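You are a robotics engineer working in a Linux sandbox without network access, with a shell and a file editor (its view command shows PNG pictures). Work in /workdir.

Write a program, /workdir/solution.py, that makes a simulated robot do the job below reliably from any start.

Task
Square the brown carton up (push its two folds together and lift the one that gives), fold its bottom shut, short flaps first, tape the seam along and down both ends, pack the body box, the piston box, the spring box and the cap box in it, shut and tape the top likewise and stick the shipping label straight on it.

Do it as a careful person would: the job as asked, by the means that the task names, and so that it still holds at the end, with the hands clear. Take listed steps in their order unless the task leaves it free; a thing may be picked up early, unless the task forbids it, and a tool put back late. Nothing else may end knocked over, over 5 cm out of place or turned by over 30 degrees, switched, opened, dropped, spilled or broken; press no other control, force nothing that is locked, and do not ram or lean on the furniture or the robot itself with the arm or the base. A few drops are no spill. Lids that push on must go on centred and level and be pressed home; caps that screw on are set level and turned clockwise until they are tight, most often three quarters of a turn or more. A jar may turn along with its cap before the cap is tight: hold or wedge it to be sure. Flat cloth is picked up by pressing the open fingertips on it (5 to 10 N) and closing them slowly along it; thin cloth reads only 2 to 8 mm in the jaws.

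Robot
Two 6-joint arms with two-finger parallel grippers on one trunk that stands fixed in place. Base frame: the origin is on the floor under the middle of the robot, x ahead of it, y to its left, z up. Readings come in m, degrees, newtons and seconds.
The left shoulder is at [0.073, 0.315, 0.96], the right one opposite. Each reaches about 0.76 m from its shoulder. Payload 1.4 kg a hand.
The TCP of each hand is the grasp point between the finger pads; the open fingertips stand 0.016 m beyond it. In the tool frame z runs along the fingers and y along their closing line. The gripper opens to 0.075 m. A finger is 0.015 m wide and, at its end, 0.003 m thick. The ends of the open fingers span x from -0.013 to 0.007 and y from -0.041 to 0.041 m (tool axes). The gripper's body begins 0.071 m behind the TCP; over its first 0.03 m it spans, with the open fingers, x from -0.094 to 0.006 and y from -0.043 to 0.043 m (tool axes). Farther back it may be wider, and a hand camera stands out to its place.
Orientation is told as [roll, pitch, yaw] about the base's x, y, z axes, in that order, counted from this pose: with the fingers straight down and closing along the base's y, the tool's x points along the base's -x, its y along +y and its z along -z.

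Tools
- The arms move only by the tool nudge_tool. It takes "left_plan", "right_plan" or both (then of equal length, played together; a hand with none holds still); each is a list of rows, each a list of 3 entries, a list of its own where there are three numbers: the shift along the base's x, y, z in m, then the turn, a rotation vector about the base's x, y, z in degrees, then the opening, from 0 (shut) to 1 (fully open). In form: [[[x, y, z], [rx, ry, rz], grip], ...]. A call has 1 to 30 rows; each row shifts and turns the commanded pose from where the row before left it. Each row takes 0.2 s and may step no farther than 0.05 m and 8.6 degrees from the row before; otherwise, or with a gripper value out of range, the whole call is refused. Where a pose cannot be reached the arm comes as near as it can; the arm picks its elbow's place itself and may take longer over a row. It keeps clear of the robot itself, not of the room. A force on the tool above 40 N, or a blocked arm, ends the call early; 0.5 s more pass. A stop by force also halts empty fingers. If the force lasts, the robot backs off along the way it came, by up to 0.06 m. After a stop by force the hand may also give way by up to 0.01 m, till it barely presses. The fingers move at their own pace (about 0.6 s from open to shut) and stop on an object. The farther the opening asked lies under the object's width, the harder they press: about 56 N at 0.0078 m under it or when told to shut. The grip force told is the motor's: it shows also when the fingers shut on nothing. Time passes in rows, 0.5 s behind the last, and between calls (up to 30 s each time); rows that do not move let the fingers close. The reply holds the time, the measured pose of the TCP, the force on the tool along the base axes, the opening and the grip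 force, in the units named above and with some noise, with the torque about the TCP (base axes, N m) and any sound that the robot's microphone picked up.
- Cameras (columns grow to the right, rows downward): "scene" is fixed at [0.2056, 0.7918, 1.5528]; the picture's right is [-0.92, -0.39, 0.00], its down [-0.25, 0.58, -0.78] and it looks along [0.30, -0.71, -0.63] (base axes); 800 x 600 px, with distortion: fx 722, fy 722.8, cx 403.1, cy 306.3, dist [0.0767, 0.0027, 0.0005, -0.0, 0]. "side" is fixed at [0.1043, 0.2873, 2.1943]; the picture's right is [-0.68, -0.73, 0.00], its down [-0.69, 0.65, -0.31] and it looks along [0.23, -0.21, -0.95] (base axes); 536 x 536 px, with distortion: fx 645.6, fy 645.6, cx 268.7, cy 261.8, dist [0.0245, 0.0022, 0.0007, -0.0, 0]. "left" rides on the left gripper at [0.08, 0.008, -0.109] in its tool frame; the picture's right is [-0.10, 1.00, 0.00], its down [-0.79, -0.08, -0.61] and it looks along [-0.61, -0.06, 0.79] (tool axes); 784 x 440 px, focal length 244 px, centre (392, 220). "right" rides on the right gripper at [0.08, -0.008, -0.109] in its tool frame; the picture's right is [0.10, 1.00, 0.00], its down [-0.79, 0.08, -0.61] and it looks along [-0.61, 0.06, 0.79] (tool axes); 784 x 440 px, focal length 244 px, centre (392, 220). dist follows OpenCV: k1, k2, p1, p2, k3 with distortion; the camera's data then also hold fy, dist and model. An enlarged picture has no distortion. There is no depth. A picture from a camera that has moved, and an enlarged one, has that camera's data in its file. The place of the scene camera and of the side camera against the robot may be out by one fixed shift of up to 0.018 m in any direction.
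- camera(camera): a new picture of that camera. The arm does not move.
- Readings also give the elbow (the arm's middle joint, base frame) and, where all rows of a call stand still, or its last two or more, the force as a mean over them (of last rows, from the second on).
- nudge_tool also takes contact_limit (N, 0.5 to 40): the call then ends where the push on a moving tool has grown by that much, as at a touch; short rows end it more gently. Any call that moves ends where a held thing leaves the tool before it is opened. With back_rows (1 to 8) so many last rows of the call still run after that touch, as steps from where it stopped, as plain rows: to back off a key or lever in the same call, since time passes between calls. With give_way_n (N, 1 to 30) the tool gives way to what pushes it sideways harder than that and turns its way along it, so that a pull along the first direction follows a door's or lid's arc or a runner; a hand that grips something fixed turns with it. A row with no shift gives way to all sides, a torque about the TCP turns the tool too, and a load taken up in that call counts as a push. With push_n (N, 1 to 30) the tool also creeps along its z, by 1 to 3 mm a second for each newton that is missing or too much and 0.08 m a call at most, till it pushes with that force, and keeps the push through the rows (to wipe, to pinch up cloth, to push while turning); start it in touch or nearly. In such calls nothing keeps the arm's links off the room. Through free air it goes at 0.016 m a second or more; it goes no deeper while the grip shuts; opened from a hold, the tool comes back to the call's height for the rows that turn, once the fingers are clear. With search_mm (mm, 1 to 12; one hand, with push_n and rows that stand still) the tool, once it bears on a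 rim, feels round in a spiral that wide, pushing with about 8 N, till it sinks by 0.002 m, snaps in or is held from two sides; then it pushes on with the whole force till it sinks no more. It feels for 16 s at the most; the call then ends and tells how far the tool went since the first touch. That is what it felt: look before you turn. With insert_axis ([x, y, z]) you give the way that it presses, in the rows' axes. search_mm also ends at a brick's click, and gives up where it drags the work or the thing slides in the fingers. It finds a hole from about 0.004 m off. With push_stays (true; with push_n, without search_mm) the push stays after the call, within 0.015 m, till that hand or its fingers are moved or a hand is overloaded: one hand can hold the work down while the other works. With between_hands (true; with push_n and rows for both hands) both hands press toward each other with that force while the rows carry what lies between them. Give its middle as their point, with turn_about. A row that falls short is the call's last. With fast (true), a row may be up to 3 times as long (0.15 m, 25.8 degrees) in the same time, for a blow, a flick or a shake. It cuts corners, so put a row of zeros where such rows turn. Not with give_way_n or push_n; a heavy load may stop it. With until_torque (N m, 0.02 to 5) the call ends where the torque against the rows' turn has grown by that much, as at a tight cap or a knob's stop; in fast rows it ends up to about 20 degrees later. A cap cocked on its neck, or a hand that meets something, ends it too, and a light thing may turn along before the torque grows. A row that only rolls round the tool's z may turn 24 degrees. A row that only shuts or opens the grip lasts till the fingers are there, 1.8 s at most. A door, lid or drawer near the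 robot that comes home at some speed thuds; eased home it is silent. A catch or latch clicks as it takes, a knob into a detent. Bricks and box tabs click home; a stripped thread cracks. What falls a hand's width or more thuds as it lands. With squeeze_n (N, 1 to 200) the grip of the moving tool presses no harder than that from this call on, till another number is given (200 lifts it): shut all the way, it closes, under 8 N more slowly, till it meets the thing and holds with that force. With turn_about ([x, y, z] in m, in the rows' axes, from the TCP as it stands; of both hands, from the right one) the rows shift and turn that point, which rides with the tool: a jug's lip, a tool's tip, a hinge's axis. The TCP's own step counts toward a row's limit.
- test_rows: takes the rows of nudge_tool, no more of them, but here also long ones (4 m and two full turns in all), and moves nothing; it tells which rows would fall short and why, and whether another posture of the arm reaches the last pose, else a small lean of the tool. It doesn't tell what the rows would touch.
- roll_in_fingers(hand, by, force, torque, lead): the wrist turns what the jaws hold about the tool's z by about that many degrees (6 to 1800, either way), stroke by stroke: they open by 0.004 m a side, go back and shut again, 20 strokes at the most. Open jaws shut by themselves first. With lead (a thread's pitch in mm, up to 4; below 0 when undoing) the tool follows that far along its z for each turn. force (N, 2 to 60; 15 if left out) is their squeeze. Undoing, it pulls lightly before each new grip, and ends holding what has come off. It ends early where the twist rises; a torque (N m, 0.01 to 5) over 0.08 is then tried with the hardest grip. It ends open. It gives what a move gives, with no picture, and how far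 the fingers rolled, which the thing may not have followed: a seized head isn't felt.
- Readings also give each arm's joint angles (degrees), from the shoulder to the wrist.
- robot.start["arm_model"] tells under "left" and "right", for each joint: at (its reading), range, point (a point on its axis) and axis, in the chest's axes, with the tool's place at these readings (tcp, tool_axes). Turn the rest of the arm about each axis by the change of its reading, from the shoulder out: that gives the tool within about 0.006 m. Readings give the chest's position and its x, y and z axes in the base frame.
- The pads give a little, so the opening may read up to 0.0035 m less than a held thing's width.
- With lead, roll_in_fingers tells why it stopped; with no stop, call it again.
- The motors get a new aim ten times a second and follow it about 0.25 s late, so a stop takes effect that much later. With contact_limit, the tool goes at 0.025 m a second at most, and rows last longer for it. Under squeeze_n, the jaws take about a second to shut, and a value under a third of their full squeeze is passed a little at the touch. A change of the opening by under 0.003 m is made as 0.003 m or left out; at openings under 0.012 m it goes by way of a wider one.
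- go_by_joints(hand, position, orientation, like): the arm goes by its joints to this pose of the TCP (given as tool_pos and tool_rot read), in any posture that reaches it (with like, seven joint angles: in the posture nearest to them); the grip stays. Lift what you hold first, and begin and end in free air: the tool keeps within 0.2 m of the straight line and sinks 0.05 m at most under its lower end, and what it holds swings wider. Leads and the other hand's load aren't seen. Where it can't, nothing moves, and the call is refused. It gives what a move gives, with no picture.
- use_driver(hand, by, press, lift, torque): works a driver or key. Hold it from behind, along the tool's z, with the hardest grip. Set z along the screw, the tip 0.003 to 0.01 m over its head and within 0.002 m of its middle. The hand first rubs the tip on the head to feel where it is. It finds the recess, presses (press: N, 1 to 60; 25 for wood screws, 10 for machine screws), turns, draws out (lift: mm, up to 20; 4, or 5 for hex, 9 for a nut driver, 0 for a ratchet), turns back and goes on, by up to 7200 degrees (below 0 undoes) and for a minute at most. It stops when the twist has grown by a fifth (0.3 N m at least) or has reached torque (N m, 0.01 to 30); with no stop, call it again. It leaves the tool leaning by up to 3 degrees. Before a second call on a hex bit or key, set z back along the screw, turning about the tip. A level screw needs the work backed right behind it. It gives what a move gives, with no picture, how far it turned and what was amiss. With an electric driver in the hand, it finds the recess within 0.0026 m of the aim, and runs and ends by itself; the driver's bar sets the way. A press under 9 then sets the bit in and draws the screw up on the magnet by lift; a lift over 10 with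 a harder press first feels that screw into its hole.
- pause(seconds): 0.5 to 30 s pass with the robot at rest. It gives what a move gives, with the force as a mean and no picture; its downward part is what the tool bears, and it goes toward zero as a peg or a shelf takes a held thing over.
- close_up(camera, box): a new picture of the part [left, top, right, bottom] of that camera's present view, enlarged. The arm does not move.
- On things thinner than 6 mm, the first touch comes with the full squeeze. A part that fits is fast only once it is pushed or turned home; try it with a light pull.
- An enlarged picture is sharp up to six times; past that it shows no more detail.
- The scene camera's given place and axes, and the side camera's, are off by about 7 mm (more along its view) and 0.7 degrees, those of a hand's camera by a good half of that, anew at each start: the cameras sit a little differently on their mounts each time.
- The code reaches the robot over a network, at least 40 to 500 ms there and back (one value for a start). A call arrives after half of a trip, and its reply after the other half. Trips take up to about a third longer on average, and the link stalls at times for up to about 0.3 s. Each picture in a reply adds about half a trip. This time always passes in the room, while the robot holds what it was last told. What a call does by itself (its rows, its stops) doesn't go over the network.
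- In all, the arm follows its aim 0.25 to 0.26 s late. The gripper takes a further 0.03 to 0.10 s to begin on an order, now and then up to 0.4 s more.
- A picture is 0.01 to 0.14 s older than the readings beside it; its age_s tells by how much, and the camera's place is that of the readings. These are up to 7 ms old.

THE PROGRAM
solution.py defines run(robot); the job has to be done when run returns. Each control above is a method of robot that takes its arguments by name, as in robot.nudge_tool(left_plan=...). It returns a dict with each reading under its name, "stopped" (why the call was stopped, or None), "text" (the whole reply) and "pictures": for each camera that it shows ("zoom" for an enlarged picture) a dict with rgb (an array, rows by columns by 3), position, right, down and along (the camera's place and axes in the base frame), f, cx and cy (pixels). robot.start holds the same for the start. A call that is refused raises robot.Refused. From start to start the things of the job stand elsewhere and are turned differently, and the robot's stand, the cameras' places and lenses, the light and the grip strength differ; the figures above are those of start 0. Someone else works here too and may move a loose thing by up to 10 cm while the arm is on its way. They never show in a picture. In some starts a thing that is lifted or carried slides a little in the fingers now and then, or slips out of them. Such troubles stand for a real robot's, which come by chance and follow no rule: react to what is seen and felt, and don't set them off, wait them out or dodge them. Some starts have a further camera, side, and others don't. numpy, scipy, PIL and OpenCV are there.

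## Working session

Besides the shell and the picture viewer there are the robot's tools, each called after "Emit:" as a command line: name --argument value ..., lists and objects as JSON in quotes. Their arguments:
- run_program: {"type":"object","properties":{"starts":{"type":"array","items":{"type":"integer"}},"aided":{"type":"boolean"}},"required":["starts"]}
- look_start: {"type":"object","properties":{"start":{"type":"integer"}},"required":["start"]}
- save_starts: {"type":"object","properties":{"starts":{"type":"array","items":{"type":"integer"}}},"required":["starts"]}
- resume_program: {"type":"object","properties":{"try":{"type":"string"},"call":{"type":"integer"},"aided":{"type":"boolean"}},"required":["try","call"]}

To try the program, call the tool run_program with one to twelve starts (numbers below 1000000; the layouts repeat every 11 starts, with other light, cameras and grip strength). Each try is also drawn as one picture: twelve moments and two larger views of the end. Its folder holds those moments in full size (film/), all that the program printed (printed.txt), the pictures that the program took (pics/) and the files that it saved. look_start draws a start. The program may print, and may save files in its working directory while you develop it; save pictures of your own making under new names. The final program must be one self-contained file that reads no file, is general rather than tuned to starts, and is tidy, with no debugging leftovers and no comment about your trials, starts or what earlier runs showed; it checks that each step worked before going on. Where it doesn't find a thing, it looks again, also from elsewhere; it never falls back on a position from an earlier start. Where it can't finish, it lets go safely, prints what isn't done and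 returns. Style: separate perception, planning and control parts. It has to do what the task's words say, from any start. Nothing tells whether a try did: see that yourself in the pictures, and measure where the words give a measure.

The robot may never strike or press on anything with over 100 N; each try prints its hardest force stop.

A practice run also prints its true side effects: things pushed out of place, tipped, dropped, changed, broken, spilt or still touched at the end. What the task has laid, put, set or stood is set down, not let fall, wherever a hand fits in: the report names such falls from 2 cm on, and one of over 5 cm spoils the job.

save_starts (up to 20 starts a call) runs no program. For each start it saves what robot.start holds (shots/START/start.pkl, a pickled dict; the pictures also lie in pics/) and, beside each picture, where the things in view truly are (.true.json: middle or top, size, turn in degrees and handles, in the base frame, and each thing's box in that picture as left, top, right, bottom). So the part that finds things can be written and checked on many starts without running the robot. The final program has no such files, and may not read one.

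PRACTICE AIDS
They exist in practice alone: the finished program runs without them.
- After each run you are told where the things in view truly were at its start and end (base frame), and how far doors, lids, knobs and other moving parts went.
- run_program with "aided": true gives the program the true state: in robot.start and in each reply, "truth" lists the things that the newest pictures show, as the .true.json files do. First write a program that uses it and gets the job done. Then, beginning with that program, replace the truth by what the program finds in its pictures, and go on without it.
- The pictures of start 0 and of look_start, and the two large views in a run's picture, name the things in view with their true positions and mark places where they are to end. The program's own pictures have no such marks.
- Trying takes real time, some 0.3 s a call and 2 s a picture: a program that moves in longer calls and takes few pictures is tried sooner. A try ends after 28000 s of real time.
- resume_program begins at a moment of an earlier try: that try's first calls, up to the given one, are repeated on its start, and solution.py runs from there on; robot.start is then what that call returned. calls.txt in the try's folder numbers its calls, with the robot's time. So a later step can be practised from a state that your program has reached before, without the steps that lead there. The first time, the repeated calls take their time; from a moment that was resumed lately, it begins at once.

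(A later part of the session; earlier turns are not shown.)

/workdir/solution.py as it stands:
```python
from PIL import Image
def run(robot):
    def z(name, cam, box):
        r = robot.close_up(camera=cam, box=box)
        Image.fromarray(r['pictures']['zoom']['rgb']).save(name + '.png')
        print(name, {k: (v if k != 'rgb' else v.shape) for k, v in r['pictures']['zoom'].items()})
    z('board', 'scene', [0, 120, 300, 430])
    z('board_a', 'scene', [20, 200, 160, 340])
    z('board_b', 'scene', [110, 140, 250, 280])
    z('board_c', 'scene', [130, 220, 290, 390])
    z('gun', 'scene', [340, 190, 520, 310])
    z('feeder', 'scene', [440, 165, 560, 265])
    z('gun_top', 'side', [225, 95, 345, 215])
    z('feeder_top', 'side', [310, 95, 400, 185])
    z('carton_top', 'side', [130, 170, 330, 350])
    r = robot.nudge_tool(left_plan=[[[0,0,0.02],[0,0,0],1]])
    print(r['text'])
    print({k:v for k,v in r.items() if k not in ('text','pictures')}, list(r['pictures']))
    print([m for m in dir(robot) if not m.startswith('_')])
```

```bash
cd /workdir && ls -R runs | head -80; cat runs/002_start0/printed.txt | cut -c1-400; cat runs/002_start0/calls.txt
```

```text
runs:
002_start0

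runs/002_start0:
board.png
board_a.png
board_b.png
board_c.png
calls.txt
carton_top.png
feeder.png
feeder_top.png
film
film.png
gun.png
gun_top.png
pics
printed.txt
solution.py

runs/002_start0/film:
00_0s.png
01_0s.png
02_0s.png
03_5s.png
04_5s.png
05_5s.png
06_5s.png
07_5s.png
08_5s.png
09_7s.png
10_7s.png
11_7s.png

runs/002_start0/pics:
000_left.json
000_left.png
000_right.json
000_right.png
000_scene.json
000_scene.png
000_side.json
000_side.png
001_zoom.json
001_zoom.png
002_zoom.json
002_zoom.png
003_zoom.json
003_zoom.png
004_zoom.json
004_zoom.png
005_zoom.json
005_zoom.png
006_zoom.json
006_zoom.png
007_zoom.json
007_zoom.png
008_zoom.json
008_zoom.png
010_zoom.json
010_zoom.png
board {'position': array([0.2056, 0.7918, 1.5528]), 'right': array([-0.9198, -0.3923,  0.    ]), 'down': array([-0.2478,  0.5811, -0.7752]), 'along': array([ 0.3041, -0.713 , -0.6317]), 'f': 1409.8, 'cx': 790.1, 'cy': 361.2, 'age_s': 0.039, 'rgb': (602, 800, 3)}
board_a {'position': array([0.2056, 0.7918, 1.5528]), 'right': array([-0.9198, -0.3923,  0.    ]), 'down': array([-0.2478,  0.5811, -0.7752]), 'along': array([ 0.3041, -0.713 , -0.6317]), 'f': 3135.1, 'cx': 1737.0, 'cy': 456.7, 'age_s': 0.038, 'rgb': (602, 800, 3)}
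board_b {'position': array([0.2056, 0.7918, 1.5528]), 'right': array([-0.9198, -0.3923,  0.    ]), 'down': array([-0.2478,  0.5811, -0.7752]), 'along': array([ 0.3041, -0.713 , -0.6317]), 'f': 3124.2, 'cx': 1355.0, 'cy': 713.9, 'age_s': 0.023, 'rgb': (602, 800, 3)}
board_c {'position': array([0.2056, 0.7918, 1.5528]), 'right': array([-0.9198, -0.3923,  0.    ]), 'down': array([-0.2478,  0.5811, -0.7752]), 'along': array([ 0.3041, -0.713 , -0.6317]), 'f': 2565.6, 'cx': 1080.3, 'cy': 305.3, 'age_s': 0.045, 'rgb': (602, 800, 3)}
gun {'position': array([0.2056, 0.7918, 1.5528]), 'right': array([-0.9198, -0.3923,  0.    ]), 'down': array([-0.2478,  0.5811, -0.7752]), 'along': array([ 0.3041, -0.713 , -0.6317]), 'f': 3213.6, 'cx': 280.5, 'cy': 550.5, 'age_s': 0.043, 'rgb': (602, 800, 3)}
feeder {'position': array([0.2056, 0.7918, 1.5528]), 'right': array([-0.9198, -0.3923,  0.    ]), 'down': array([-0.2478,  0.5811, -0.7752]), 'along': array([ 0.3041, -0.713 , -0.6317]), 'f': 4360.2, 'cx': -183.4, 'cy': 849.7, 'age_s': 0.038, 'rgb': (602, 800, 3)}
gun_top {'position': array([0.1043, 0.2873, 2.1943]), 'right': array([-0.6824, -0.731 ,  0.    ]), 'down': array([-0.694 ,  0.6479, -0.314 ]), 'along': array([ 0.2295, -0.2142, -0.9494]), 'f': 2884.7, 'cx': 195.1, 'cy': 744.6, 'age_s': 0.042, 'rgb': (536, 536, 3)}
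feeder_top {'position': array([0.1043, 0.2873, 2.1943]), 'right': array([-0.6824, -0.731 ,  0.    ]), 'down': array([-0.694 ,  0.6479, -0.314 ]), 'along': array([ 0.2295, -0.2142, -0.9494]), 'f': 3849.9, 'cx': -246.0, 'cy': 993.4, 'age_s': 0.031, 'rgb': (536, 536, 3)}
carton_top {'position': array([0.1043, 0.2873, 2.1943]), 'right': array([-0.6824, -0.731 ,  0.    ]), 'down': array([-0.694 ,  0.6479, -0.314 ]), 'along': array([ 0.2295, -0.2142, -0.9494]), 'f': 1731.8, 'cx': 371.5, 'cy': 272.8, 'age_s': 0.039, 'rgb': (536, 536, 3)}
clock: 7.1
left_tool_pos: [0.2535, 0.5932, 0.9758]
left_tool_rot: [1.1, -0.3, 0.3]
left_force: [-0.1, -0.2, -1.3]
left_moment: [0.04, -0.04, -0.01]
left_width: 0.075
left_gripper_force: 0.0
left_joint angles: [-50.8, 22.6, 0.0, 78.3, 78.1, 90.4, -50.5]
left_elbow: [0.1372, 0.394, 1.204]
right_tool_pos: [0.2671, -0.0517, 0.9578]
right_tool_rot: [1.2, -0.1, 0.2]
right_force: [0.3, -0.4, -0.3]
right_moment: [0.02, -0.01, 0.01]
right_width: 0.075
right_gripper_force: 0.1
right_joint angles: [44.3, 17.1, 0.0, 89.9, 72.1, 89.2, 44.1]
right_elbow: [0.1299, -0.2321, 1.2121]
left joints allow a turn about the tool's z of: [60.0, -180.0]
chest position: [-0.0, -0.0, 0.9599]
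chest axes: [[1.0, 0.0, 0.0], [0.0, 1.0, 0.0], [0.0, 0.0, 1.0]]
{'stopped': None, 'clock': 7.1, 'left_tool_pos': [0.2535, 0.5932, 0.9758], 'left_tool_rot': [1.1, -0.3, 0.3], 'left_force': [-0.1, -0.2, -1.3], 'left_moment': [0.04, -0.04, -0.01], 'left_width': 0.075, 'left_gripper_force': 0.0, 'left_joint angles': [-50.8, 22.6, 0.0, 78.3, 78.1, 90.4, -50.5], 'left_elbow': [0.1372, 0.394, 1.204], 'right_tool_pos': [0.2671, -0.0517, 0.9578], 'right_tool_rot': [1.2
['Refused', 'start']
1 0.2 s close_up
2 0.9 s close_up
3 1.6 s close_up
4 2.3 s close_up
5 3.0 s close_up
6 3.7 s close_up
7 4.5 s close_up
8 5.1 s close_up
9 5.7 s close_up
10 7.1 s nudge_tool
```

```bash
cd /workdir && cat > tools/mont.py <<'EOF'
import sys
from PIL import Image, ImageDraw
# usage: mont.py out cols width files...
out, cols, w = sys.argv[1], int(sys.argv[2]), int(sys.argv[3])
ims=[Image.open(f).convert('RGB') for f in sys.argv[4:]]
ims=[im.resize((w,int(im.height*w/im.width)), Image.LANCZOS) for im in ims]
rows=[ims[i:i+cols] for i in range(0,len(ims),cols)]
H=sum(max(i.height for i in r) for r in rows)
W=Image.new('RGB',(w*cols,H)); y=0; k=0
d=ImageDraw.Draw(W)
for r in rows:
    for j,im in enumerate(r):
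        W.paste(im,(j*w,y)); d.text((j*w+3,y+2),sys.argv[4+k].split('/')[-1][:-4],fill=(255,255,0),stroke_width=1,stroke_fill=(0,0,0)); k+=1
    y+=max(i.height for i in r)
W.save(out)
EOF
cd runs/002_start0; python3 ../../tools/mont.py ../../tmp/m.png 2 700 board_a.png board_b.png board_c.png gun.png; python3 ../../tools/mont.py ../../tmp/m2.png 2 600 feeder.png gun_top.png feeder_top.png carton_top.png
```

```text
(no output)
```

View /workdir/tmp/m.png

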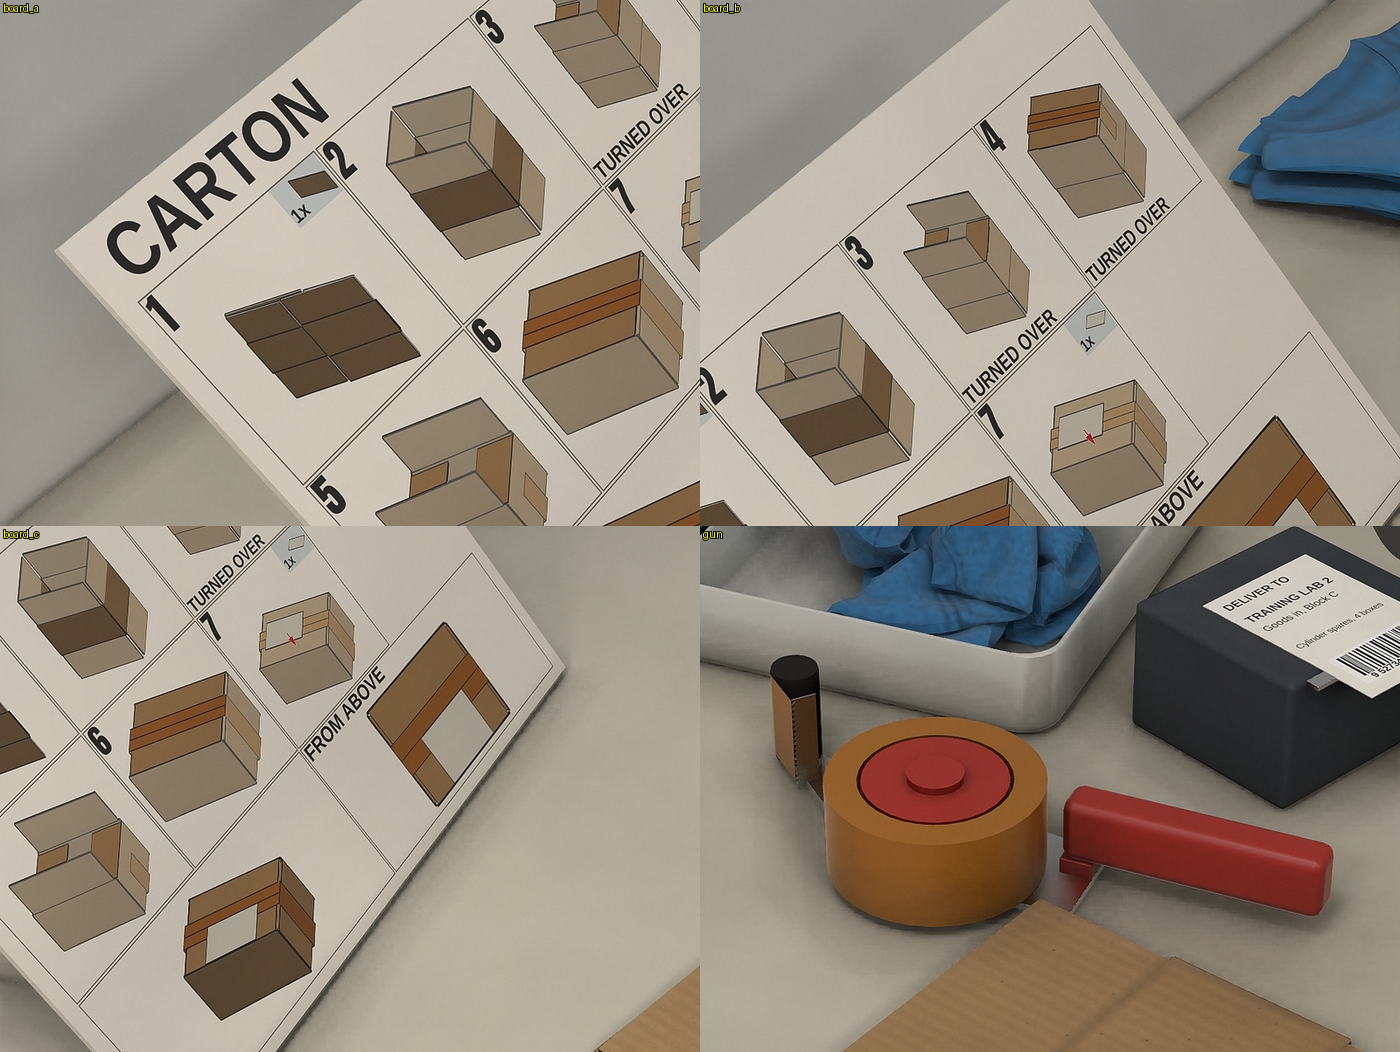

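View /workdir/tmp/m2.png

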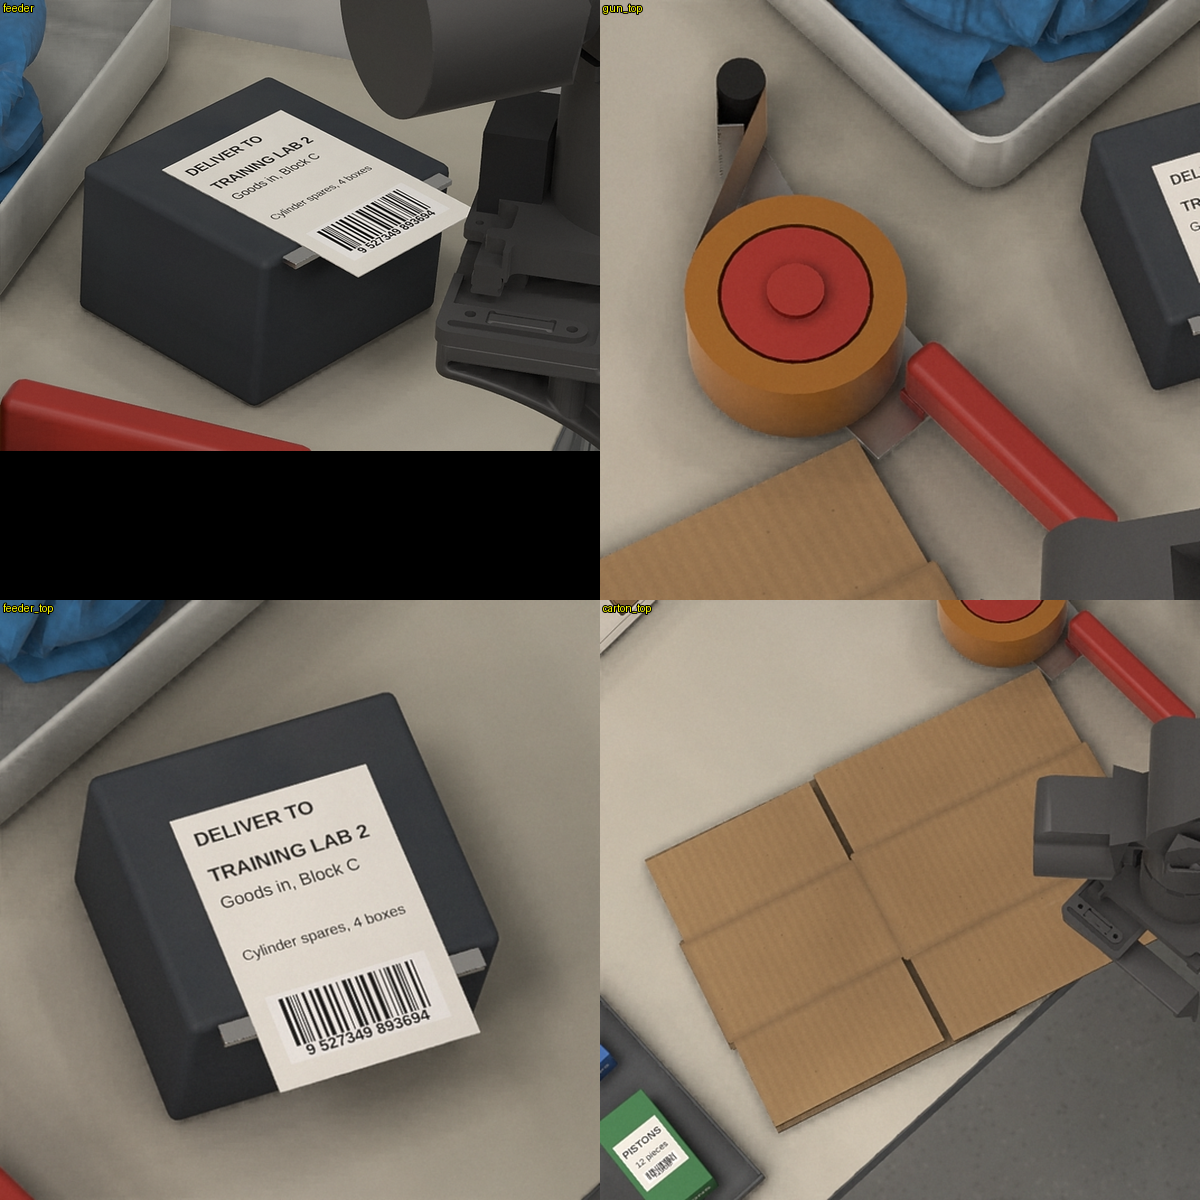

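```bash
cd /workdir && pip list 2>/dev/null | head -40; which gcc g++ cc; python3 - <<'EOF'
import pickle, numpy as np
np.set_printoptions(precision=4,suppress=True)
from scipy.spatial.transform import Rotation as Rot
for st in (0,1,2):
  s=pickle.load(open(f'shots/{st}/start.pkl','rb'))
  for h in ('left','right'):
    m=s['arm_model'][h]
    at=np.array(m['at']);P=np.array(m['point']);A=np.array(m['axis']);tcp=np.array(m['tcp']);T=np.array(m['tool_axes']).T
    # rotate to reference q
    ref=np.array([0,0,0,90,0,90,0.])
    P=P.copy();A=A.copy()
    for i in range(7):
        if i==2: continue
        R=Rot.from_rotvec(A[i]/np.linalg.norm(A[i])*np.radians(ref[i]-at[i])).as_matrix()
        for j in range(i+1,7):
            P[j]=P[i]+R@(P[j]-P[i]);A[j]=R@A[j]
        tcp=P[i]+R@(tcp-P[i]);T=R@T
    if st==0: print(h);print(np.c_[P,A]);print(tcp);print(T)
    print(st,h,at,tcp,s[h+'_tool_pos'],s[h+'_tool_rot'])
EOF
```

```text
left
[[ 0.06    0.3    -0.0409  0.      0.     -1.    ]
 [ 0.08    0.2999  0.      0.0001  1.      0.    ]
 [ 0.08    0.2999  0.      0.      0.      0.    ]
 [ 0.08    0.3     0.264   0.0001  1.     -0.    ]
 [ 0.3251  0.3     0.324   0.0001  1.     -0.    ]
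 [ 0.399   0.3     0.3634  0.      0.      1.    ]
 [ 0.4343  0.2999  0.3239 -1.      0.0002  0.0001]]
[0.5653 0.2999 0.2799]
[[-0.0001  0.0002  1.    ]
 [-0.0001  1.     -0.0002]
 [-1.     -0.     -0.0001]]
0 left [-50.83  22.61   0.    82.3   74.01  90.41 -50.53] [0.5653 0.2999 0.2799] [0.2538, 0.5938, 0.9582] [1.1, -0.4, 0.3]
right
[[ 0.06   -0.3    -0.0409  0.      0.      1.    ]
 [ 0.08   -0.3     0.      0.      1.      0.    ]
 [ 0.08   -0.3     0.      0.      0.      0.    ]
 [ 0.08   -0.2999  0.264   0.      1.     -0.    ]
 [ 0.325  -0.3     0.324   0.      1.     -0.    ]
 [ 0.3989 -0.3     0.3635  0.0001  0.     -1.    ]
 [ 0.4342 -0.3     0.324   1.      0.      0.0002]]
[ 0.5653 -0.3     0.28  ]
[[ 0.0001 -0.      1.    ]
 [-0.      1.      0.    ]
 [-1.     -0.      0.0002]]
0 right [44.3  17.09  0.   89.9  72.13 89.19 44.06] [ 0.5653 -0.3     0.28  ] [0.2671, -0.0517, 0.9578] [1.2, -0.1, 0.3]
1 left [15.46 12.49  0.   96.03 70.53 89.24 15.5 ] [0.5653 0.3    0.28  ] [0.3357, 0.2093, 0.956] [-1.0, -0.7, 0.0]
1 right [33.46 19.72  0.   86.49 73.1  89.43 33.31] [ 0.5653 -0.3001  0.2801] [0.3187, -0.0981, 0.9575] [0.9, -0.3, 0.2]
2 left [  4.7   -1.46   0.   111.39  69.2   90.17   4.77] [0.5653 0.3    0.2799] [0.2827, 0.2784, 0.9558] [0.1, -0.9, 0.1]
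2 right [47.11 22.65  0.   82.3  74.32 89.27 46.8 ] [ 0.5652 -0.3     0.28  ] [0.2708, -0.0225, 0.9582] [1.0, 0.0, 0.3]which: no gcc in (/usr/local/sbin:/usr/local/bin:/usr/sbin:/usr/bin:/sbin:/bin)
which: no g++ in (/usr/local/sbin:/usr/local/bin:/usr/sbin:/usr/bin:/sbin:/bin)
which: no cc in (/usr/local/sbin:/usr/local/bin:/usr/sbin:/usr/bin:/sbin:/bin)
```

```bash
cd /workdir && mkdir -p src exp && cat > src/geom.py <<'EOF'
import math
import numpy as np
import cv2
from scipy.optimize import least_squares
from scipy.spatial.transform import Rotation

# ---------------------------------------------------------------------------
# Geometry
# ---------------------------------------------------------------------------

X, Y, Z = np.eye(3)
TOOL_DOWN = np.diag([-1.0, 1.0, -1.0])


def vec(*values):
    return np.array(values, float)


def unit(v):
    v = np.asarray(v, float)
    return v / np.linalg.norm(v)


def rot(axis, degrees):
    return Rotation.from_rotvec(unit(axis) * math.radians(degrees)).as_matrix()


def rotvec(matrix):
    """Rotation vector of a matrix, in degrees."""
    return np.degrees(Rotation.from_matrix(matrix).as_rotvec())


def from_rotvec(degrees):
    return Rotation.from_rotvec(np.radians(degrees)).as_matrix()


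def wrap(degrees, period=360.0):
    return (degrees + period / 2) % period - period / 2


def heading(v):
    return math.degrees(math.atan2(v[1], v[0]))


def level(degrees):
    return vec(math.cos(math.radians(degrees)), math.sin(math.radians(degrees)), 0)


class Pose:
    """A rigid placement: position p and rotation matrix R."""

    def __init__(self, p=(0, 0, 0), R=None):
        self.p = np.array(p, float)
        self.R = np.eye(3) if R is None else np.array(R, float)

    def __mul__(self, other):
        if isinstance(other, Pose):
            return Pose(self.p + self.R @ other.p, self.R @ other.R)
        return np.asarray(other, float) @ self.R.T + self.p

    def inv(self):
        return Pose(-self.R.T @ self.p, self.R.T)

    def shifted(self, shift):
        return Pose(self.p + np.asarray(shift, float), self.R)

    def backed(self, distance):
        """The same pose, drawn back along its own z."""
        return self.shifted(-distance * self.R[:, 2])

    def turned(self, axis, degrees, about=None):
        turn = rot(axis, degrees)
        about = self.p if about is None else np.asarray(about, float)
        return Pose(about + turn @ (self.p - about), turn @ self.R)

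    def toward(self, other, share):
        turn = from_rotvec(share * rotvec(other.R @ self.R.T))
        return Pose(self.p + share * (other.p - self.p), turn @ self.R)

    def gap(self, other):
        """Distance (m) and angle (degrees) to another pose."""
        return np.linalg.norm(other.p - self.p), np.linalg.norm(rotvec(other.R @ self.R.T))

    def __repr__(self):
        return 'Pose(%s, %s)' % (np.round(self.p, 4).tolist(), np.round(to_rpy(self.R), 1).tolist())


def from_rpy(rpy):
    return Rotation.from_euler('xyz', rpy, degrees=True).as_matrix() @ TOOL_DOWN


def to_rpy(R):
    return Rotation.from_matrix(R @ TOOL_DOWN).as_euler('xyz', degrees=True)


def axes_zx(z, x):
    """Axes with this z, and x as near to the given direction as it can be."""
    z = unit(z)
    x = unit(np.asarray(x, float) - z * np.dot(x, z))
    return np.column_stack([x, np.cross(z, x), z])


def axes_zy(z, y):
    z = unit(z)
    y = unit(np.asarray(y, float) - z * np.dot(y, z))
    return np.column_stack([np.cross(y, z), y, z])


def aim(yaw, lean=0.0, roll=0.0):
    """Tool axes: fingers down, then leaning out by `lean` toward `yaw`, rolled about their own line."""
    return rot(Z, yaw) @ rot(Y, -lean) @ TOOL_DOWN @ rot(Z, roll)


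# ---------------------------------------------------------------------------
# Kinematics
# ---------------------------------------------------------------------------

SIDE = {'left': 1.0, 'right': -1.0}
SHOULDER_Z = 0.96
UPPER_ARM, FOREARM, FOREARM_RISE, WRIST, HAND, FINGER_OFFSET = 0.264, 0.245, 0.06, 0.074, 0.1663, 0.044
JOINT_RANGE = np.array([[-148, 173], [-88, 118], [2, 175], [-88, 88], [2, 178], [-118, 118]], float)


def arm_base(hand):
    return vec(0.06, 0.3 * SIDE[hand], SHOULDER_Z)


def forward(hand, q):
    """The tool's pose and the points shoulder, elbow, forearm's end and wrist at these joint angles."""
    side = SIDE[hand]
    R = rot(Z, -side * q[0])
    shoulder = arm_base(hand) + R @ vec(0.02, 0, 0)
    R = R @ rot(Y, q[1])
    elbow = shoulder + R @ vec(0, 0, UPPER_ARM)
    R = R @ rot(Y, q[2] - 90)
    forearm = elbow + R @ vec(FOREARM, 0, FOREARM_RISE)
    R = R @ rot(Y, q[3])
    wrist = forearm + R @ vec(WRIST, 0, 0)
    R = R @ rot(Z, side * (q[4] - 90)) @ rot(X, -side * q[5])
    tool = Pose(wrist + R @ vec(HAND, 0, -FINGER_OFFSET), R @ np.array([[0, 0, 1], [0, 1, 0], [-1, 0, 0]]))
    return tool, np.array([shoulder, elbow, forearm, wrist])


def inverse(hand, pose):
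    """Joint angles (elbow up) for a tool pose, and their least distance from a limit in degrees."""
    side = SIDE[hand]
    w = pose.p - FINGER_OFFSET * pose.R[:, 0] - HAND * pose.R[:, 2] - arm_base(hand)
    yaw = math.atan2(w[1], w[0])
    c, s = math.cos(yaw), math.sin(yaw)
    local = np.array([[c, s, 0], [-s, c, 0], [0, 0, 1]]) @ pose.R
    z = local[:, 2]
    swing = math.asin(max(-1.0, min(1.0, z[1])))
    pitch = math.atan2(-z[2], z[0])
    if pitch < -math.pi / 2:
        pitch += 2 * math.pi
    r = math.hypot(w[0], w[1]) - 0.02 - WRIST * math.cos(pitch)
    h = w[2] + WRIST * math.sin(pitch)
    fore = math.hypot(FOREARM, FOREARM_RISE)
    cosine = (r * r + h * h - UPPER_ARM ** 2 - fore ** 2) / (2 * UPPER_ARM * fore)
    bend = math.acos(max(-1.0, min(1.0, cosine)))
    q2 = math.atan2(r, h) - math.atan2(fore * math.sin(bend), UPPER_ARM + fore * math.cos(bend))
    q3 = bend + math.atan2(FOREARM_RISE, FOREARM)
    q4 = pitch - q2 - (q3 - math.pi / 2)
    down = vec(-math.sin(pitch), 0, -math.cos(pitch))
    roll = math.atan2(np.dot(np.cross(down, local[:, 0]), z), np.dot(down, local[:, 0]))
    q = np.degrees([-side * yaw, q2, q3, q4, math.pi / 2 + side * swing, -side * roll])
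    q[3] = wrap(q[3])
    margin = min(np.min(q - JOINT_RANGE[:, 0]), np.min(JOINT_RANGE[:, 1] - q), math.degrees(bend) - 8)
    if cosine > 1:
        margin = min(margin, -8 - 200 * (cosine - 1))
    return q, margin
EOF
cat > tmp/t.py <<'EOF'
import sys; sys.path.insert(0,'src')
from geom import *
import pickle
np.set_printoptions(precision=3,suppress=True)
for st in range(3):
  s=pickle.load(open(f'shots/{st}/start.pkl','rb'))
  for h in SIDE:
    q=np.delete(s[h+'_joint angles'],2)
    P,pts=forward(h,q)
    print(P,s[h+'_tool_pos'],s[h+'_tool_rot'], inverse(h,P), q)
for k in range(5):
    q=np.random.uniform([-60,-20,40,-80,20,-100],[60,80,150,80,160,100])
    for h in SIDE: print(q, inverse(h,forward(h,q)[0]))
EOF
python3 tmp/t.py
```

```text
Pose([0.2542, 0.5936, 0.9582], [1.1, -0.4, 0.3]) [0.2538, 0.5938, 0.9582] [1.1, -0.4, 0.3] (array([-50.8,  22.6,  82.3,  74. ,  90.4, -50.5]), np.float64(14.000000000000028)) [-50.8  22.6  82.3  74.   90.4 -50.5]
Pose([0.2672, -0.0518, 0.9578], [1.2, -0.1, 0.2]) [0.2671, -0.0517, 0.9578] [1.2, -0.1, 0.3] (array([44.3, 17.1, 89.9, 72.1, 89.2, 44.1]), np.float64(15.900000000000034)) [44.3 17.1 89.9 72.1 89.2 44.1]
Pose([0.336, 0.2088, 0.9561], [-1.0, -0.7, -0.0]) [0.3357, 0.2093, 0.956] [-1.0, -0.7, 0.0] (array([15.5, 12.5, 96. , 70.5, 89.2, 15.5]), np.float64(17.5)) [15.5 12.5 96.  70.5 89.2 15.5]
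Pose([0.3185, -0.0978, 0.9573], [0.9, -0.3, 0.2]) [0.3187, -0.0981, 0.9575] [0.9, -0.3, 0.2] (array([33.5, 19.7, 86.5, 73.1, 89.4, 33.3]), np.float64(14.900000000000063)) [33.5 19.7 86.5 73.1 89.4 33.3]
Pose([0.2828, 0.2786, 0.956], [0.1, -0.9, 0.1]) [0.2827, 0.2784, 0.9558] [0.1, -0.9, 0.1] (array([  4.7,  -1.5, 111.4,  69.2,  90.2,   4.8]), np.float64(18.80000000000001)) [  4.7  -1.5 111.4  69.2  90.2   4.8]
Pose([0.2711, -0.0227, 0.9578], [1.0, 0.0, 0.3]) [0.2708, -0.0225, 0.9582] [1.0, 0.0, 0.3] (array([47.1, 22.7, 82.3, 74.3, 89.3, 46.8]), np.float64(13.699999999999989)) [47.1 22.7 82.3 74.3 89.3 46.8]
[-36.511  54.958  50.784 -68.325 114.049 -27.855] (array([-36.511,  54.958,  50.784, -68.325, 114.049, -27.855]), np.float64(19.67452533839986))
[-36.511  54.958  50.784 -68.325 114.049 -27.855] (array([-36.511,  54.958,  50.784, -68.325, 114.049, -27.855]), np.float64(19.67452533839986))
[-39.108  72.567  59.172 -47.44  146.865  -1.616] (array([-39.108,  72.567,  59.172, -47.44 , 146.865,  -1.616]), np.float64(31.135336109510973))
[-39.108  72.567  59.172 -47.44  146.865  -1.616] (array([-39.108,  72.567,  59.172, -47.44 , 146.865,  -1.616]), np.float64(31.135336109510973))
[  7.646  11.883 116.213  59.984 116.837  47.598] (array([  7.646,  11.883, 116.213,  59.984, 116.837,  47.598]), np.float64(28.016474391343678))
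[  7.646  11.883 116.213  59.984 116.837  47.598] (array([  7.646,  11.883, 116.213,  59.984, 116.837,  47.598]), np.float64(28.016474391343678))
[ 23.483  22.587 113.355   4.849  45.614 -75.646] (array([ 23.483,  22.587, 113.355,   4.849,  45.614, -75.646]), np.float64(42.35420981123211))
[ 23.483  22.587 113.355   4.849  45.614 -75.646] (array([ 23.483,  22.587, 113.355,   4.849,  45.614, -75.646]), np.float64(42.35420981123211))
[-50.904  -5.398 134.531  59.785 144.189  12.616] (array([-50.904,  -5.398, 134.531,  59.785, 144.189,  12.616]), np.float64(28.215393428520485))
[-50.904  -5.398 134.531  59.785 144.189  12.616] (array([-50.904,  -5.398, 134.531,  59.785, 144.189,  12.616]), np.float64(28.215393428520485))
```

```bash
cd /workdir && cat > src/dev.py <<'EOF'

# ---- development helpers ----
from PIL import Image
import pickle
np.set_printoptions(precision=4, suppress=True, linewidth=160)
_LOG = open('log.txt', 'w')
def log(*a):
    print(*a, file=_LOG, flush=True)

def truth_of(r):
    return {t['name'].replace('brown carton ', ''): t for t in r.get('truth', [])}

def cam_project(pic, pts):
    d = np.atleast_2d(pts) - pic['position']
    z = d @ pic['along']
    return np.c_[pic['cx'] + pic['f'] * (d @ pic['right']) / z, pic['cy'] + pic['f'] * (d @ pic['down']) / z]

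class Dev:
    def __init__(self, robot):
        self.robot = robot
        self.last = robot.start
        self.cmd = {h: self.pose(h) for h in SIDE}
        self.grip = {h: min(1.0, self.last[h + '_width'] / 0.075) if self.last[h + '_gripper_force'] < 3 else 0.0 for h in SIDE}
        self.T = truth_of(robot.start)
        self.cams = {k: v for k, v in robot.start.get('pictures', {}).items() if k in ('scene', 'side')}
        self.n = 0
    def pose(self, h):
        return Pose(self.last[h + '_tool_pos'], from_rpy(self.last[h + '_tool_rot']))
    def note(self, r):
        if 'left_tool_pos' in r:
            self.last = r
        if 'truth' in r:
            self.T.update(truth_of(r))
        self.n += 1
        return r
    def rows(self, h, poses, grips):
        out = []
        for P, g in zip(poses, grips):
            out.append([(P.p - self.cmd[h].p).tolist(), rotvec(P.R @ self.cmd[h].R.T).tolist(), float(g)])
            self.cmd[h] = P
            self.grip[h] = g
        return out
    def path(self, left=None, right=None, lg=None, rg=None, step=0.04, turn=8.0, hold=0, tag='', **kw):
        """left/right: pose or list of poses (equal length)"""
        way = {h: ([w] if isinstance(w, Pose) else list(w)) for h, w in (('left', left), ('right', right)) if w is not None}
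        g = {'left': lg, 'right': rg}
        for h in SIDE:
            if g[h] is not None and h not in way:
                way[h] = [self.cmd[h]] * max([len(w) for w in way.values()] + [1])
        dense = {h: [] for h in way}
        at = {h: self.cmd[h] for h in way}
        for k in range(len(next(iter(way.values())))):
            n = 1
            for h in way:
                d, a = at[h].gap(way[h][k])
                n = max(n, math.ceil(d / step - 1e-6), math.ceil(a / turn - 1e-6))
            for h in way:
                dense[h] += [at[h].toward(way[h][k], (i + 1) / n) for i in range(n)]
                at[h] = way[h][k]
        for h in way:
            dense[h] += [dense[h][-1]] * hold
            m = min(inverse(h, P)[1] for P in dense[h])
            if m < 1:
                log('   !! margin', h, round(m, 1), inverse(h, dense[h][-1])[0])
        N = len(next(iter(dense.values())))
        for i in range(0, N, 30):
            plans = {h + '_plan': self.rows(h, dense[h][i:i + 30], [self.grip[h] if g[h] is None else g[h]] * 30) for h in way}
            r = self.note(self.robot.nudge_tool(**plans, **kw))
            if r['stopped']:
                break
        for h in way:
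            P = self.pose(h)
            log(self.n, tag, h[0], 't%.0f' % r['clock'], P, 'err', np.round(1000 * (P.p - self.cmd[h].p), 1), np.round(rotvec(P.R @ self.cmd[h].R.T), 1), 'F', r[h + '_force'], 'w', r[h + '_width'], r[h + '_gripper_force'])
        extra = [l for l in r['text'].split('\n') if not l.startswith(('left_', 'right_', 'chest', 'clock', 'left joints', 'right joints'))]
        if extra or r['stopped']:
            log('   STOP' if r['stopped'] else '   ', r['stopped'], extra)
        if r['stopped']:
            for h in way:
                self.cmd[h] = self.pose(h)
        return r
    def shot(self, cam, name=None):
        r = self.note(self.robot.camera(camera=cam))
        pic = r['pictures'][cam]
        if cam in ('scene', 'side'):
            self.cams[cam] = pic
        if name:
            Image.fromarray(pic['rgb']).save(name + '.png')
            pickle.dump({'pic': {k: v for k, v in pic.items() if k != 'rgb'}, 'state': {k: v for k, v in self.last.items() if k not in ('pictures', 'truth')}, 'truth': r.get('truth')}, open(name + '.pkl', 'wb'))
        return pic
    def zoom(self, cam, point, radius, name):
        if cam not in self.cams:
            self.shot(cam)
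        pic = self.cams[cam]
        u, v = cam_project(pic, point)[0]
        s = radius * pic['f'] / np.linalg.norm(point - pic['position'])
        H, W = pic['rgb'].shape[:2]
        sx, sy = min(s * W / H, W / 2), min(s, H / 2)
        u, v = np.clip(u, sx, W - sx), np.clip(v, sy, H - sy)
        r = self.note(self.robot.close_up(camera=cam, box=[int(u - sx), int(v - sy), int(u + sx), int(v + sy)]))
        pic = r['pictures']['zoom']
        Image.fromarray(pic['rgb']).save(name + '.png')
        pickle.dump({'pic': {k: v for k, v in pic.items() if k != 'rgb'}, 'state': {k: v for k, v in self.last.items() if k not in ('pictures', 'truth')}, 'truth': r.get('truth')}, open(name + '.pkl', 'wb'))
        return pic
    def angles(self):
        t = self.T
        log('      ', ' '.join('%s=%.0f' % (''.join(w[:2] for w in n.split()[:2]), t[n]['now']) for n in sorted(t) if 'now' in t[n]), '|', {k: t['brown carton'][k] for k in ('centre', 'yaw', 'tilt')})
EOF
cat > tools/mk.sh <<'EOF'
#!/bin/bash
# mk.sh exp_file : build an experiment into solution.py
cd /workdir; cat src/geom.py src/dev.py "$@" > solution.py; python3 -m py_compile solution.py
EOF
chmod +x tools/mk.sh
cat > exp/e1.py <<'EOF'
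def run(robot):
    d = Dev(robot)
    d.path(left=Pose([0.3,0.35,1.0], aim(0,10)), right=Pose([0.3,-0.2,1.0], aim(0,10)))
    for i in range(3):
        d.path(left=d.cmd['left'], right=d.cmd['right'])
    d.path(left=Pose([0.5,0.25,1.05], aim(0,60)), lg=1)
    d.zoom('scene', vec(0.42,0.25,1.1), 0.16, 'g1')
    d.zoom('side', vec(0.42,0.25,1.1), 0.16, 'g2')
    d.path(left=Pose([0.5,0.25,1.05], aim(0,60,90)), lg=0, hold=3)
    d.zoom('scene', vec(0.42,0.25,1.1), 0.16, 'g3')
    d.zoom('side', vec(0.42,0.25,1.1), 0.16, 'g4')
    d.shot('left','hand_closed')
    d.path(left=Pose([0.5,0.25,1.05], aim(0,60,-90)), lg=1)
    d.zoom('scene', vec(0.42,0.25,1.1), 0.16, 'g5')
    d.zoom('side', vec(0.42,0.25,1.1), 0.16, 'g6')
    d.path(left=Pose([0.3,0.35,1.0], aim(0,10)))
    for k,(p,a) in enumerate([((0.55,-0.25,0.86),(0,0)),((0.53,-0.30,0.85),(60,0)),((0.53,-0.15,0.85),(-60,0)), ((0.5,-0.2,0.9),(0,10))]):
        d.path(right=Pose(p, aim(*a)))
        d.shot('right','r%d'%k)
    d.zoom('scene', vec(0.58,-0.27,0.77), 0.06, 'gun1')
    d.zoom('side', vec(0.58,-0.27,0.77), 0.06, 'gun2')
    log(d.T.keys())
    log(d.T.get('red tape gun'))
EOF
tools/mk.sh exp/e1.py
```

```text
(no output)
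```

Emit:
run_program --starts '[7]' --aided true

```text
start 7: the program ran to its end; ended at 37 s after 25 calls; force stops 0; side effects: none; picture: runs/003_start7/film.png
truly, at the start (base frame, m): brown carton middle [0.422, 0.057, 0.742], turned -72.0 degrees; body box middle [0.387, 0.341, 0.762], turned -89.0 degrees; brown carton inside top [0.382, 0.043, 0.818], turned -72.0 degrees; piston box middle [0.385, 0.253, 0.762], turned -94.0 degrees; spring box middle [0.509, 0.339, 0.762], turned -92.0 degrees; cap box middle [0.507, 0.251, 0.762], turned -88.0 degrees; shipping label middle [0.429, -0.471, 0.815], turned -83.0 degrees; brown carton front bottom flap middle [0.34, 0.03, 0.742], turned to 0.0 degrees (shut 90.0, open 0.0); brown carton left bottom flap middle [0.335, 0.059, 0.748], turned to 0.0 degrees (shut 90.0, open 0.0); brown carton back bottom flap middle [0.387, -0.113, 0.751], turned to 0.0 degrees (shut 90.0, open 0.0); brown carton left wall middle [0.413, 0.085, 0.748], turned to 2.0 degrees (shut 90.0, open 0.0); brown carton back wall middle [0.469, -0.086, 0.751], turned to 178.0 degrees (shut 90.0, open 0.0); grey goods tray middle [0.447, 0.296, 0.745], turned -91.0 degrees; brown carton left top flap middle [0.491, 0.111, 0.748], turned to 0.0 degrees (shut 90.0, open 0.0); brown carton front top flap middle [0.504, 0.084, 0.742], turned to 0.0 degrees (shut 90.0, open 0.0); brown carton back top flap middle [0.551, -0.059, 0.751], turned to 0.0 degrees (shut 90.0, open 0.0)
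truly, at the end (base frame, m): brown carton middle [0.422, 0.057, 0.742], turned -72.0 degrees; body box middle [0.387, 0.341, 0.762], turned -89.0 degrees; brown carton inside top [0.382, 0.043, 0.818], turned -72.0 degrees; piston box middle [0.385, 0.253, 0.762], turned -94.0 degrees; spring box middle [0.509, 0.339, 0.762], turned -92.0 degrees; cap box middle [0.507, 0.251, 0.762], turned -88.0 degrees; shipping label middle [0.429, -0.471, 0.815], turned -83.0 degrees; red tape gun middle [0.457, -0.293, 0.769], turned -1.0 degrees; brown carton back wall middle [0.469, -0.086, 0.751], turned to 178.0 degrees (shut 90.0, open 0.0); brown carton back bottom flap middle [0.387, -0.113, 0.751], turned to 0.0 degrees (shut 90.0, open 0.0); brown carton back top flap middle [0.551, -0.059, 0.751], turned to 0.0 degrees (shut 90.0, open 0.0); grey goods tray middle [0.447, 0.296, 0.745], turned -91.0 degrees; label feeder middle [0.455, -0.467, 0.777], turned -83.0 degrees; brown carton front bottom flap middle [0.34, 0.03, 0.742], turned to 0.0 degrees (shut 90.0, open 0.0); brown carton front top flap middle [0.504, 0.084, 0.742], turned to 0.0 degrees (shut 90.0, open 0.0); brown carton left wall middle [0.413, 0.085, 0.748], turned to 2.0 degrees (shut 90.0, open 0.0)
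truly, parts that move: brown carton front bottom flap turns from 90 (shut) to 0 (open) degrees: 0 at the start, 0 to 0 on the way, 0 at the end; brown carton left bottom flap turns from 90 (shut) to 0 (open) degrees: 0 at the start, 0 to 0 on the way, 0 at the end; brown carton back bottom flap turns from 90 (shut) to 0 (open) degrees: 0 at the start, 0 to 0 on the way, 0 at the end; brown carton left wall turns from 90 (shut) to 0 (open) degrees: 2 at the start, 2 to 2 on the way, 2 at the end; brown carton back wall turns from 90 (shut) to 0 (open) degrees: 178 at the start, 178 to 178 on the way, 178 at the end; brown carton left top flap turns from 90 (shut) to 0 (open) degrees: 0 at the start, 0 to 0 on the way, 0 at the end; brown carton front top flap turns from 90 (shut) to 0 (open) degrees: 0 at the start, 0 to 0 on the way, 0 at the end; brown carton back top flap turns from 90 (shut) to 0 (open) degrees: 0 at the start, 0 to 0 on the way, 0 at the end
```

```bash
cd /workdir; cd runs; cd $(ls -t | head -1); pwd; cat log.txt; python3 ../../tools/mont.py ../../tmp/m.png 3 520 g1.png g3.png g5.png g2.png g4.png g6.png; python3 ../../tools/mont.py ../../tmp/m2.png 2 700 hand_closed.png r0.png r1.png r2.png  gun1.png gun2.png
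```

```text
/workdir/runs/003_start7
1  l t2 Pose([0.3005, 0.3494, 0.9994], [0.3, -9.3, 0.3]) err [ 0.5 -0.6 -0.6] [0.3 0.7 0.4] F [0.8, -0.1, 1.4] w 0.075 0.1
1  r t2 Pose([0.3017, -0.1972, 0.9994], [0.1, -9.6, -0.1]) err [ 1.7  2.8 -0.6] [ 0.1  0.4 -0.1] F [1.2, 0.7, 0.0] w 0.075 0.0
2  l t3 Pose([0.3005, 0.3494, 0.9994], [0.3, -9.2, 0.3]) err [ 0.5 -0.6 -0.6] [0.3 0.8 0.4] F [0.8, 0.1, -0.1] w 0.075 0.2
2  r t3 Pose([0.3017, -0.1973, 0.9994], [0.1, -9.6, -0.2]) err [ 1.7  2.7 -0.6] [ 0.1  0.4 -0.2] F [1.0, 0.2, 0.5] w 0.075 0.1
3  l t4 Pose([0.3004, 0.3494, 0.9993], [0.3, -9.2, 0.3]) err [ 0.4 -0.6 -0.7] [0.3 0.8 0.4] F [1.0, -0.1, 0.9] w 0.075 0.1
3  r t4 Pose([0.3016, -0.1974, 0.9994], [0.1, -9.6, -0.2]) err [ 1.6  2.6 -0.6] [ 0.1  0.4 -0.2] F [0.6, -0.2, -0.9] w 0.075 0.0
4  l t4 Pose([0.3004, 0.3494, 0.9993], [0.3, -9.2, 0.3]) err [ 0.4 -0.6 -0.7] [0.3 0.8 0.4] F [0.8, 0.1, -0.4] w 0.075 0.2
4  r t4 Pose([0.3016, -0.1974, 0.9993], [0.1, -9.6, -0.2]) err [ 1.6  2.6 -0.7] [ 0.1  0.4 -0.2] F [1.2, 0.8, -0.5] w 0.075 0.0
5  l t7 Pose([0.4998, 0.25, 1.0546], [0.1, -60.2, -0.5]) err [-0.2  0.   4.6] [ 0.  -0.2 -0.4] F [0.5, -0.6, -0.3] w 0.075 0.0
8  l t11 Pose([0.5021, 0.2492, 1.0467], [59.3, -0.1, -89.9]) err [ 2.1 -0.8 -3.3] [-0.1  0.7  0.1] F [1.3, 0.4, 1.0] w 0.0 39.2
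12  l t18 Pose([0.5011, 0.2493, 1.0454], [-59.3, -0.8, 89.8]) err [ 1.1 -0.7 -4.6] [ 0.8  0.7 -0.2] F [1.1, 0.1, 0.4] w 0.075 0.1
15  l t23 Pose([0.3052, 0.3489, 0.9996], [-0.4, -10.5, 0.7]) err [ 5.2 -1.1 -0.4] [-0.4 -0.5  0.6] F [1.0, 0.4, 0.1] w 0.075 0.0
   !! margin right -37.7 [ 5.3492 74.7985 13.7608 91.4407 90.      5.3492]
16  r t25 Pose([0.5258, -0.2448, 0.8711], [-0.3, -0.2, -0.3]) err [-24.2   5.2  11.1] [-0.3 -0.2 -0.3] F [0.9, 1.2, 1.2] w 0.075 0.1
    None ['right hand out of reach, approached as far as the arm can: row 8 (row 8: joint 4 at its end (1 is at the shoulder); short by 0.025 m and 1.0 degrees)']
   !! margin right -32.7 [  4.4287  57.0683  49.697   73.2347  90.     -55.5713]
18  r t28 Pose([0.5009, -0.2942, 0.8509], [1.7, 0.6, 60.1]) err [-29.1   5.8   0.9] [0.3 1.8 0.1] F [1.0, 0.9, 0.3] w 0.075 0.1
   !! margin right -8.1 [12.8128 61.6667 40.9569 77.3764 90.     72.8128]
20  r t32 Pose([0.5058, -0.1485, 0.8544], [-1.0, -0.2, -59.8]) err [-24.2   1.5   4.4] [-0.7  0.8  0.2] F [3.6, 0.9, 0.1] w 0.075 0.1
22  r t35 Pose([0.4774, -0.1962, 0.9066], [-0.4, -9.9, 0.0]) err [-22.6   3.8   6.6] [-0.4  0.1 -0.1] F [2.5, 0.9, 0.9] w 0.075 0.0
dict_keys(['brown carton', 'body box', 'inside', 'piston box', 'spring box', 'cap box', 'shipping label', 'front bottom flap', 'left bottom flap', 'back bottom flap', 'left wall', 'back wall', 'grey goods tray', 'left top flap', 'front top flap', 'back top flap', 'red tape gun', 'label feeder', 'blue t-shirt', 'shirt basket', 'right wall', 'right top flap', 'right bottom flap'])
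{'name': 'red tape gun', 'centre': [0.457, -0.293, 0.769], 'size': [0.307, 0.125, 0.058], 'yaw': -1.0, 'tilt': 0, 'foot_top_z': [0.74, 0.798], 'handles': [[0.364, -0.308, 0.769]]}
```

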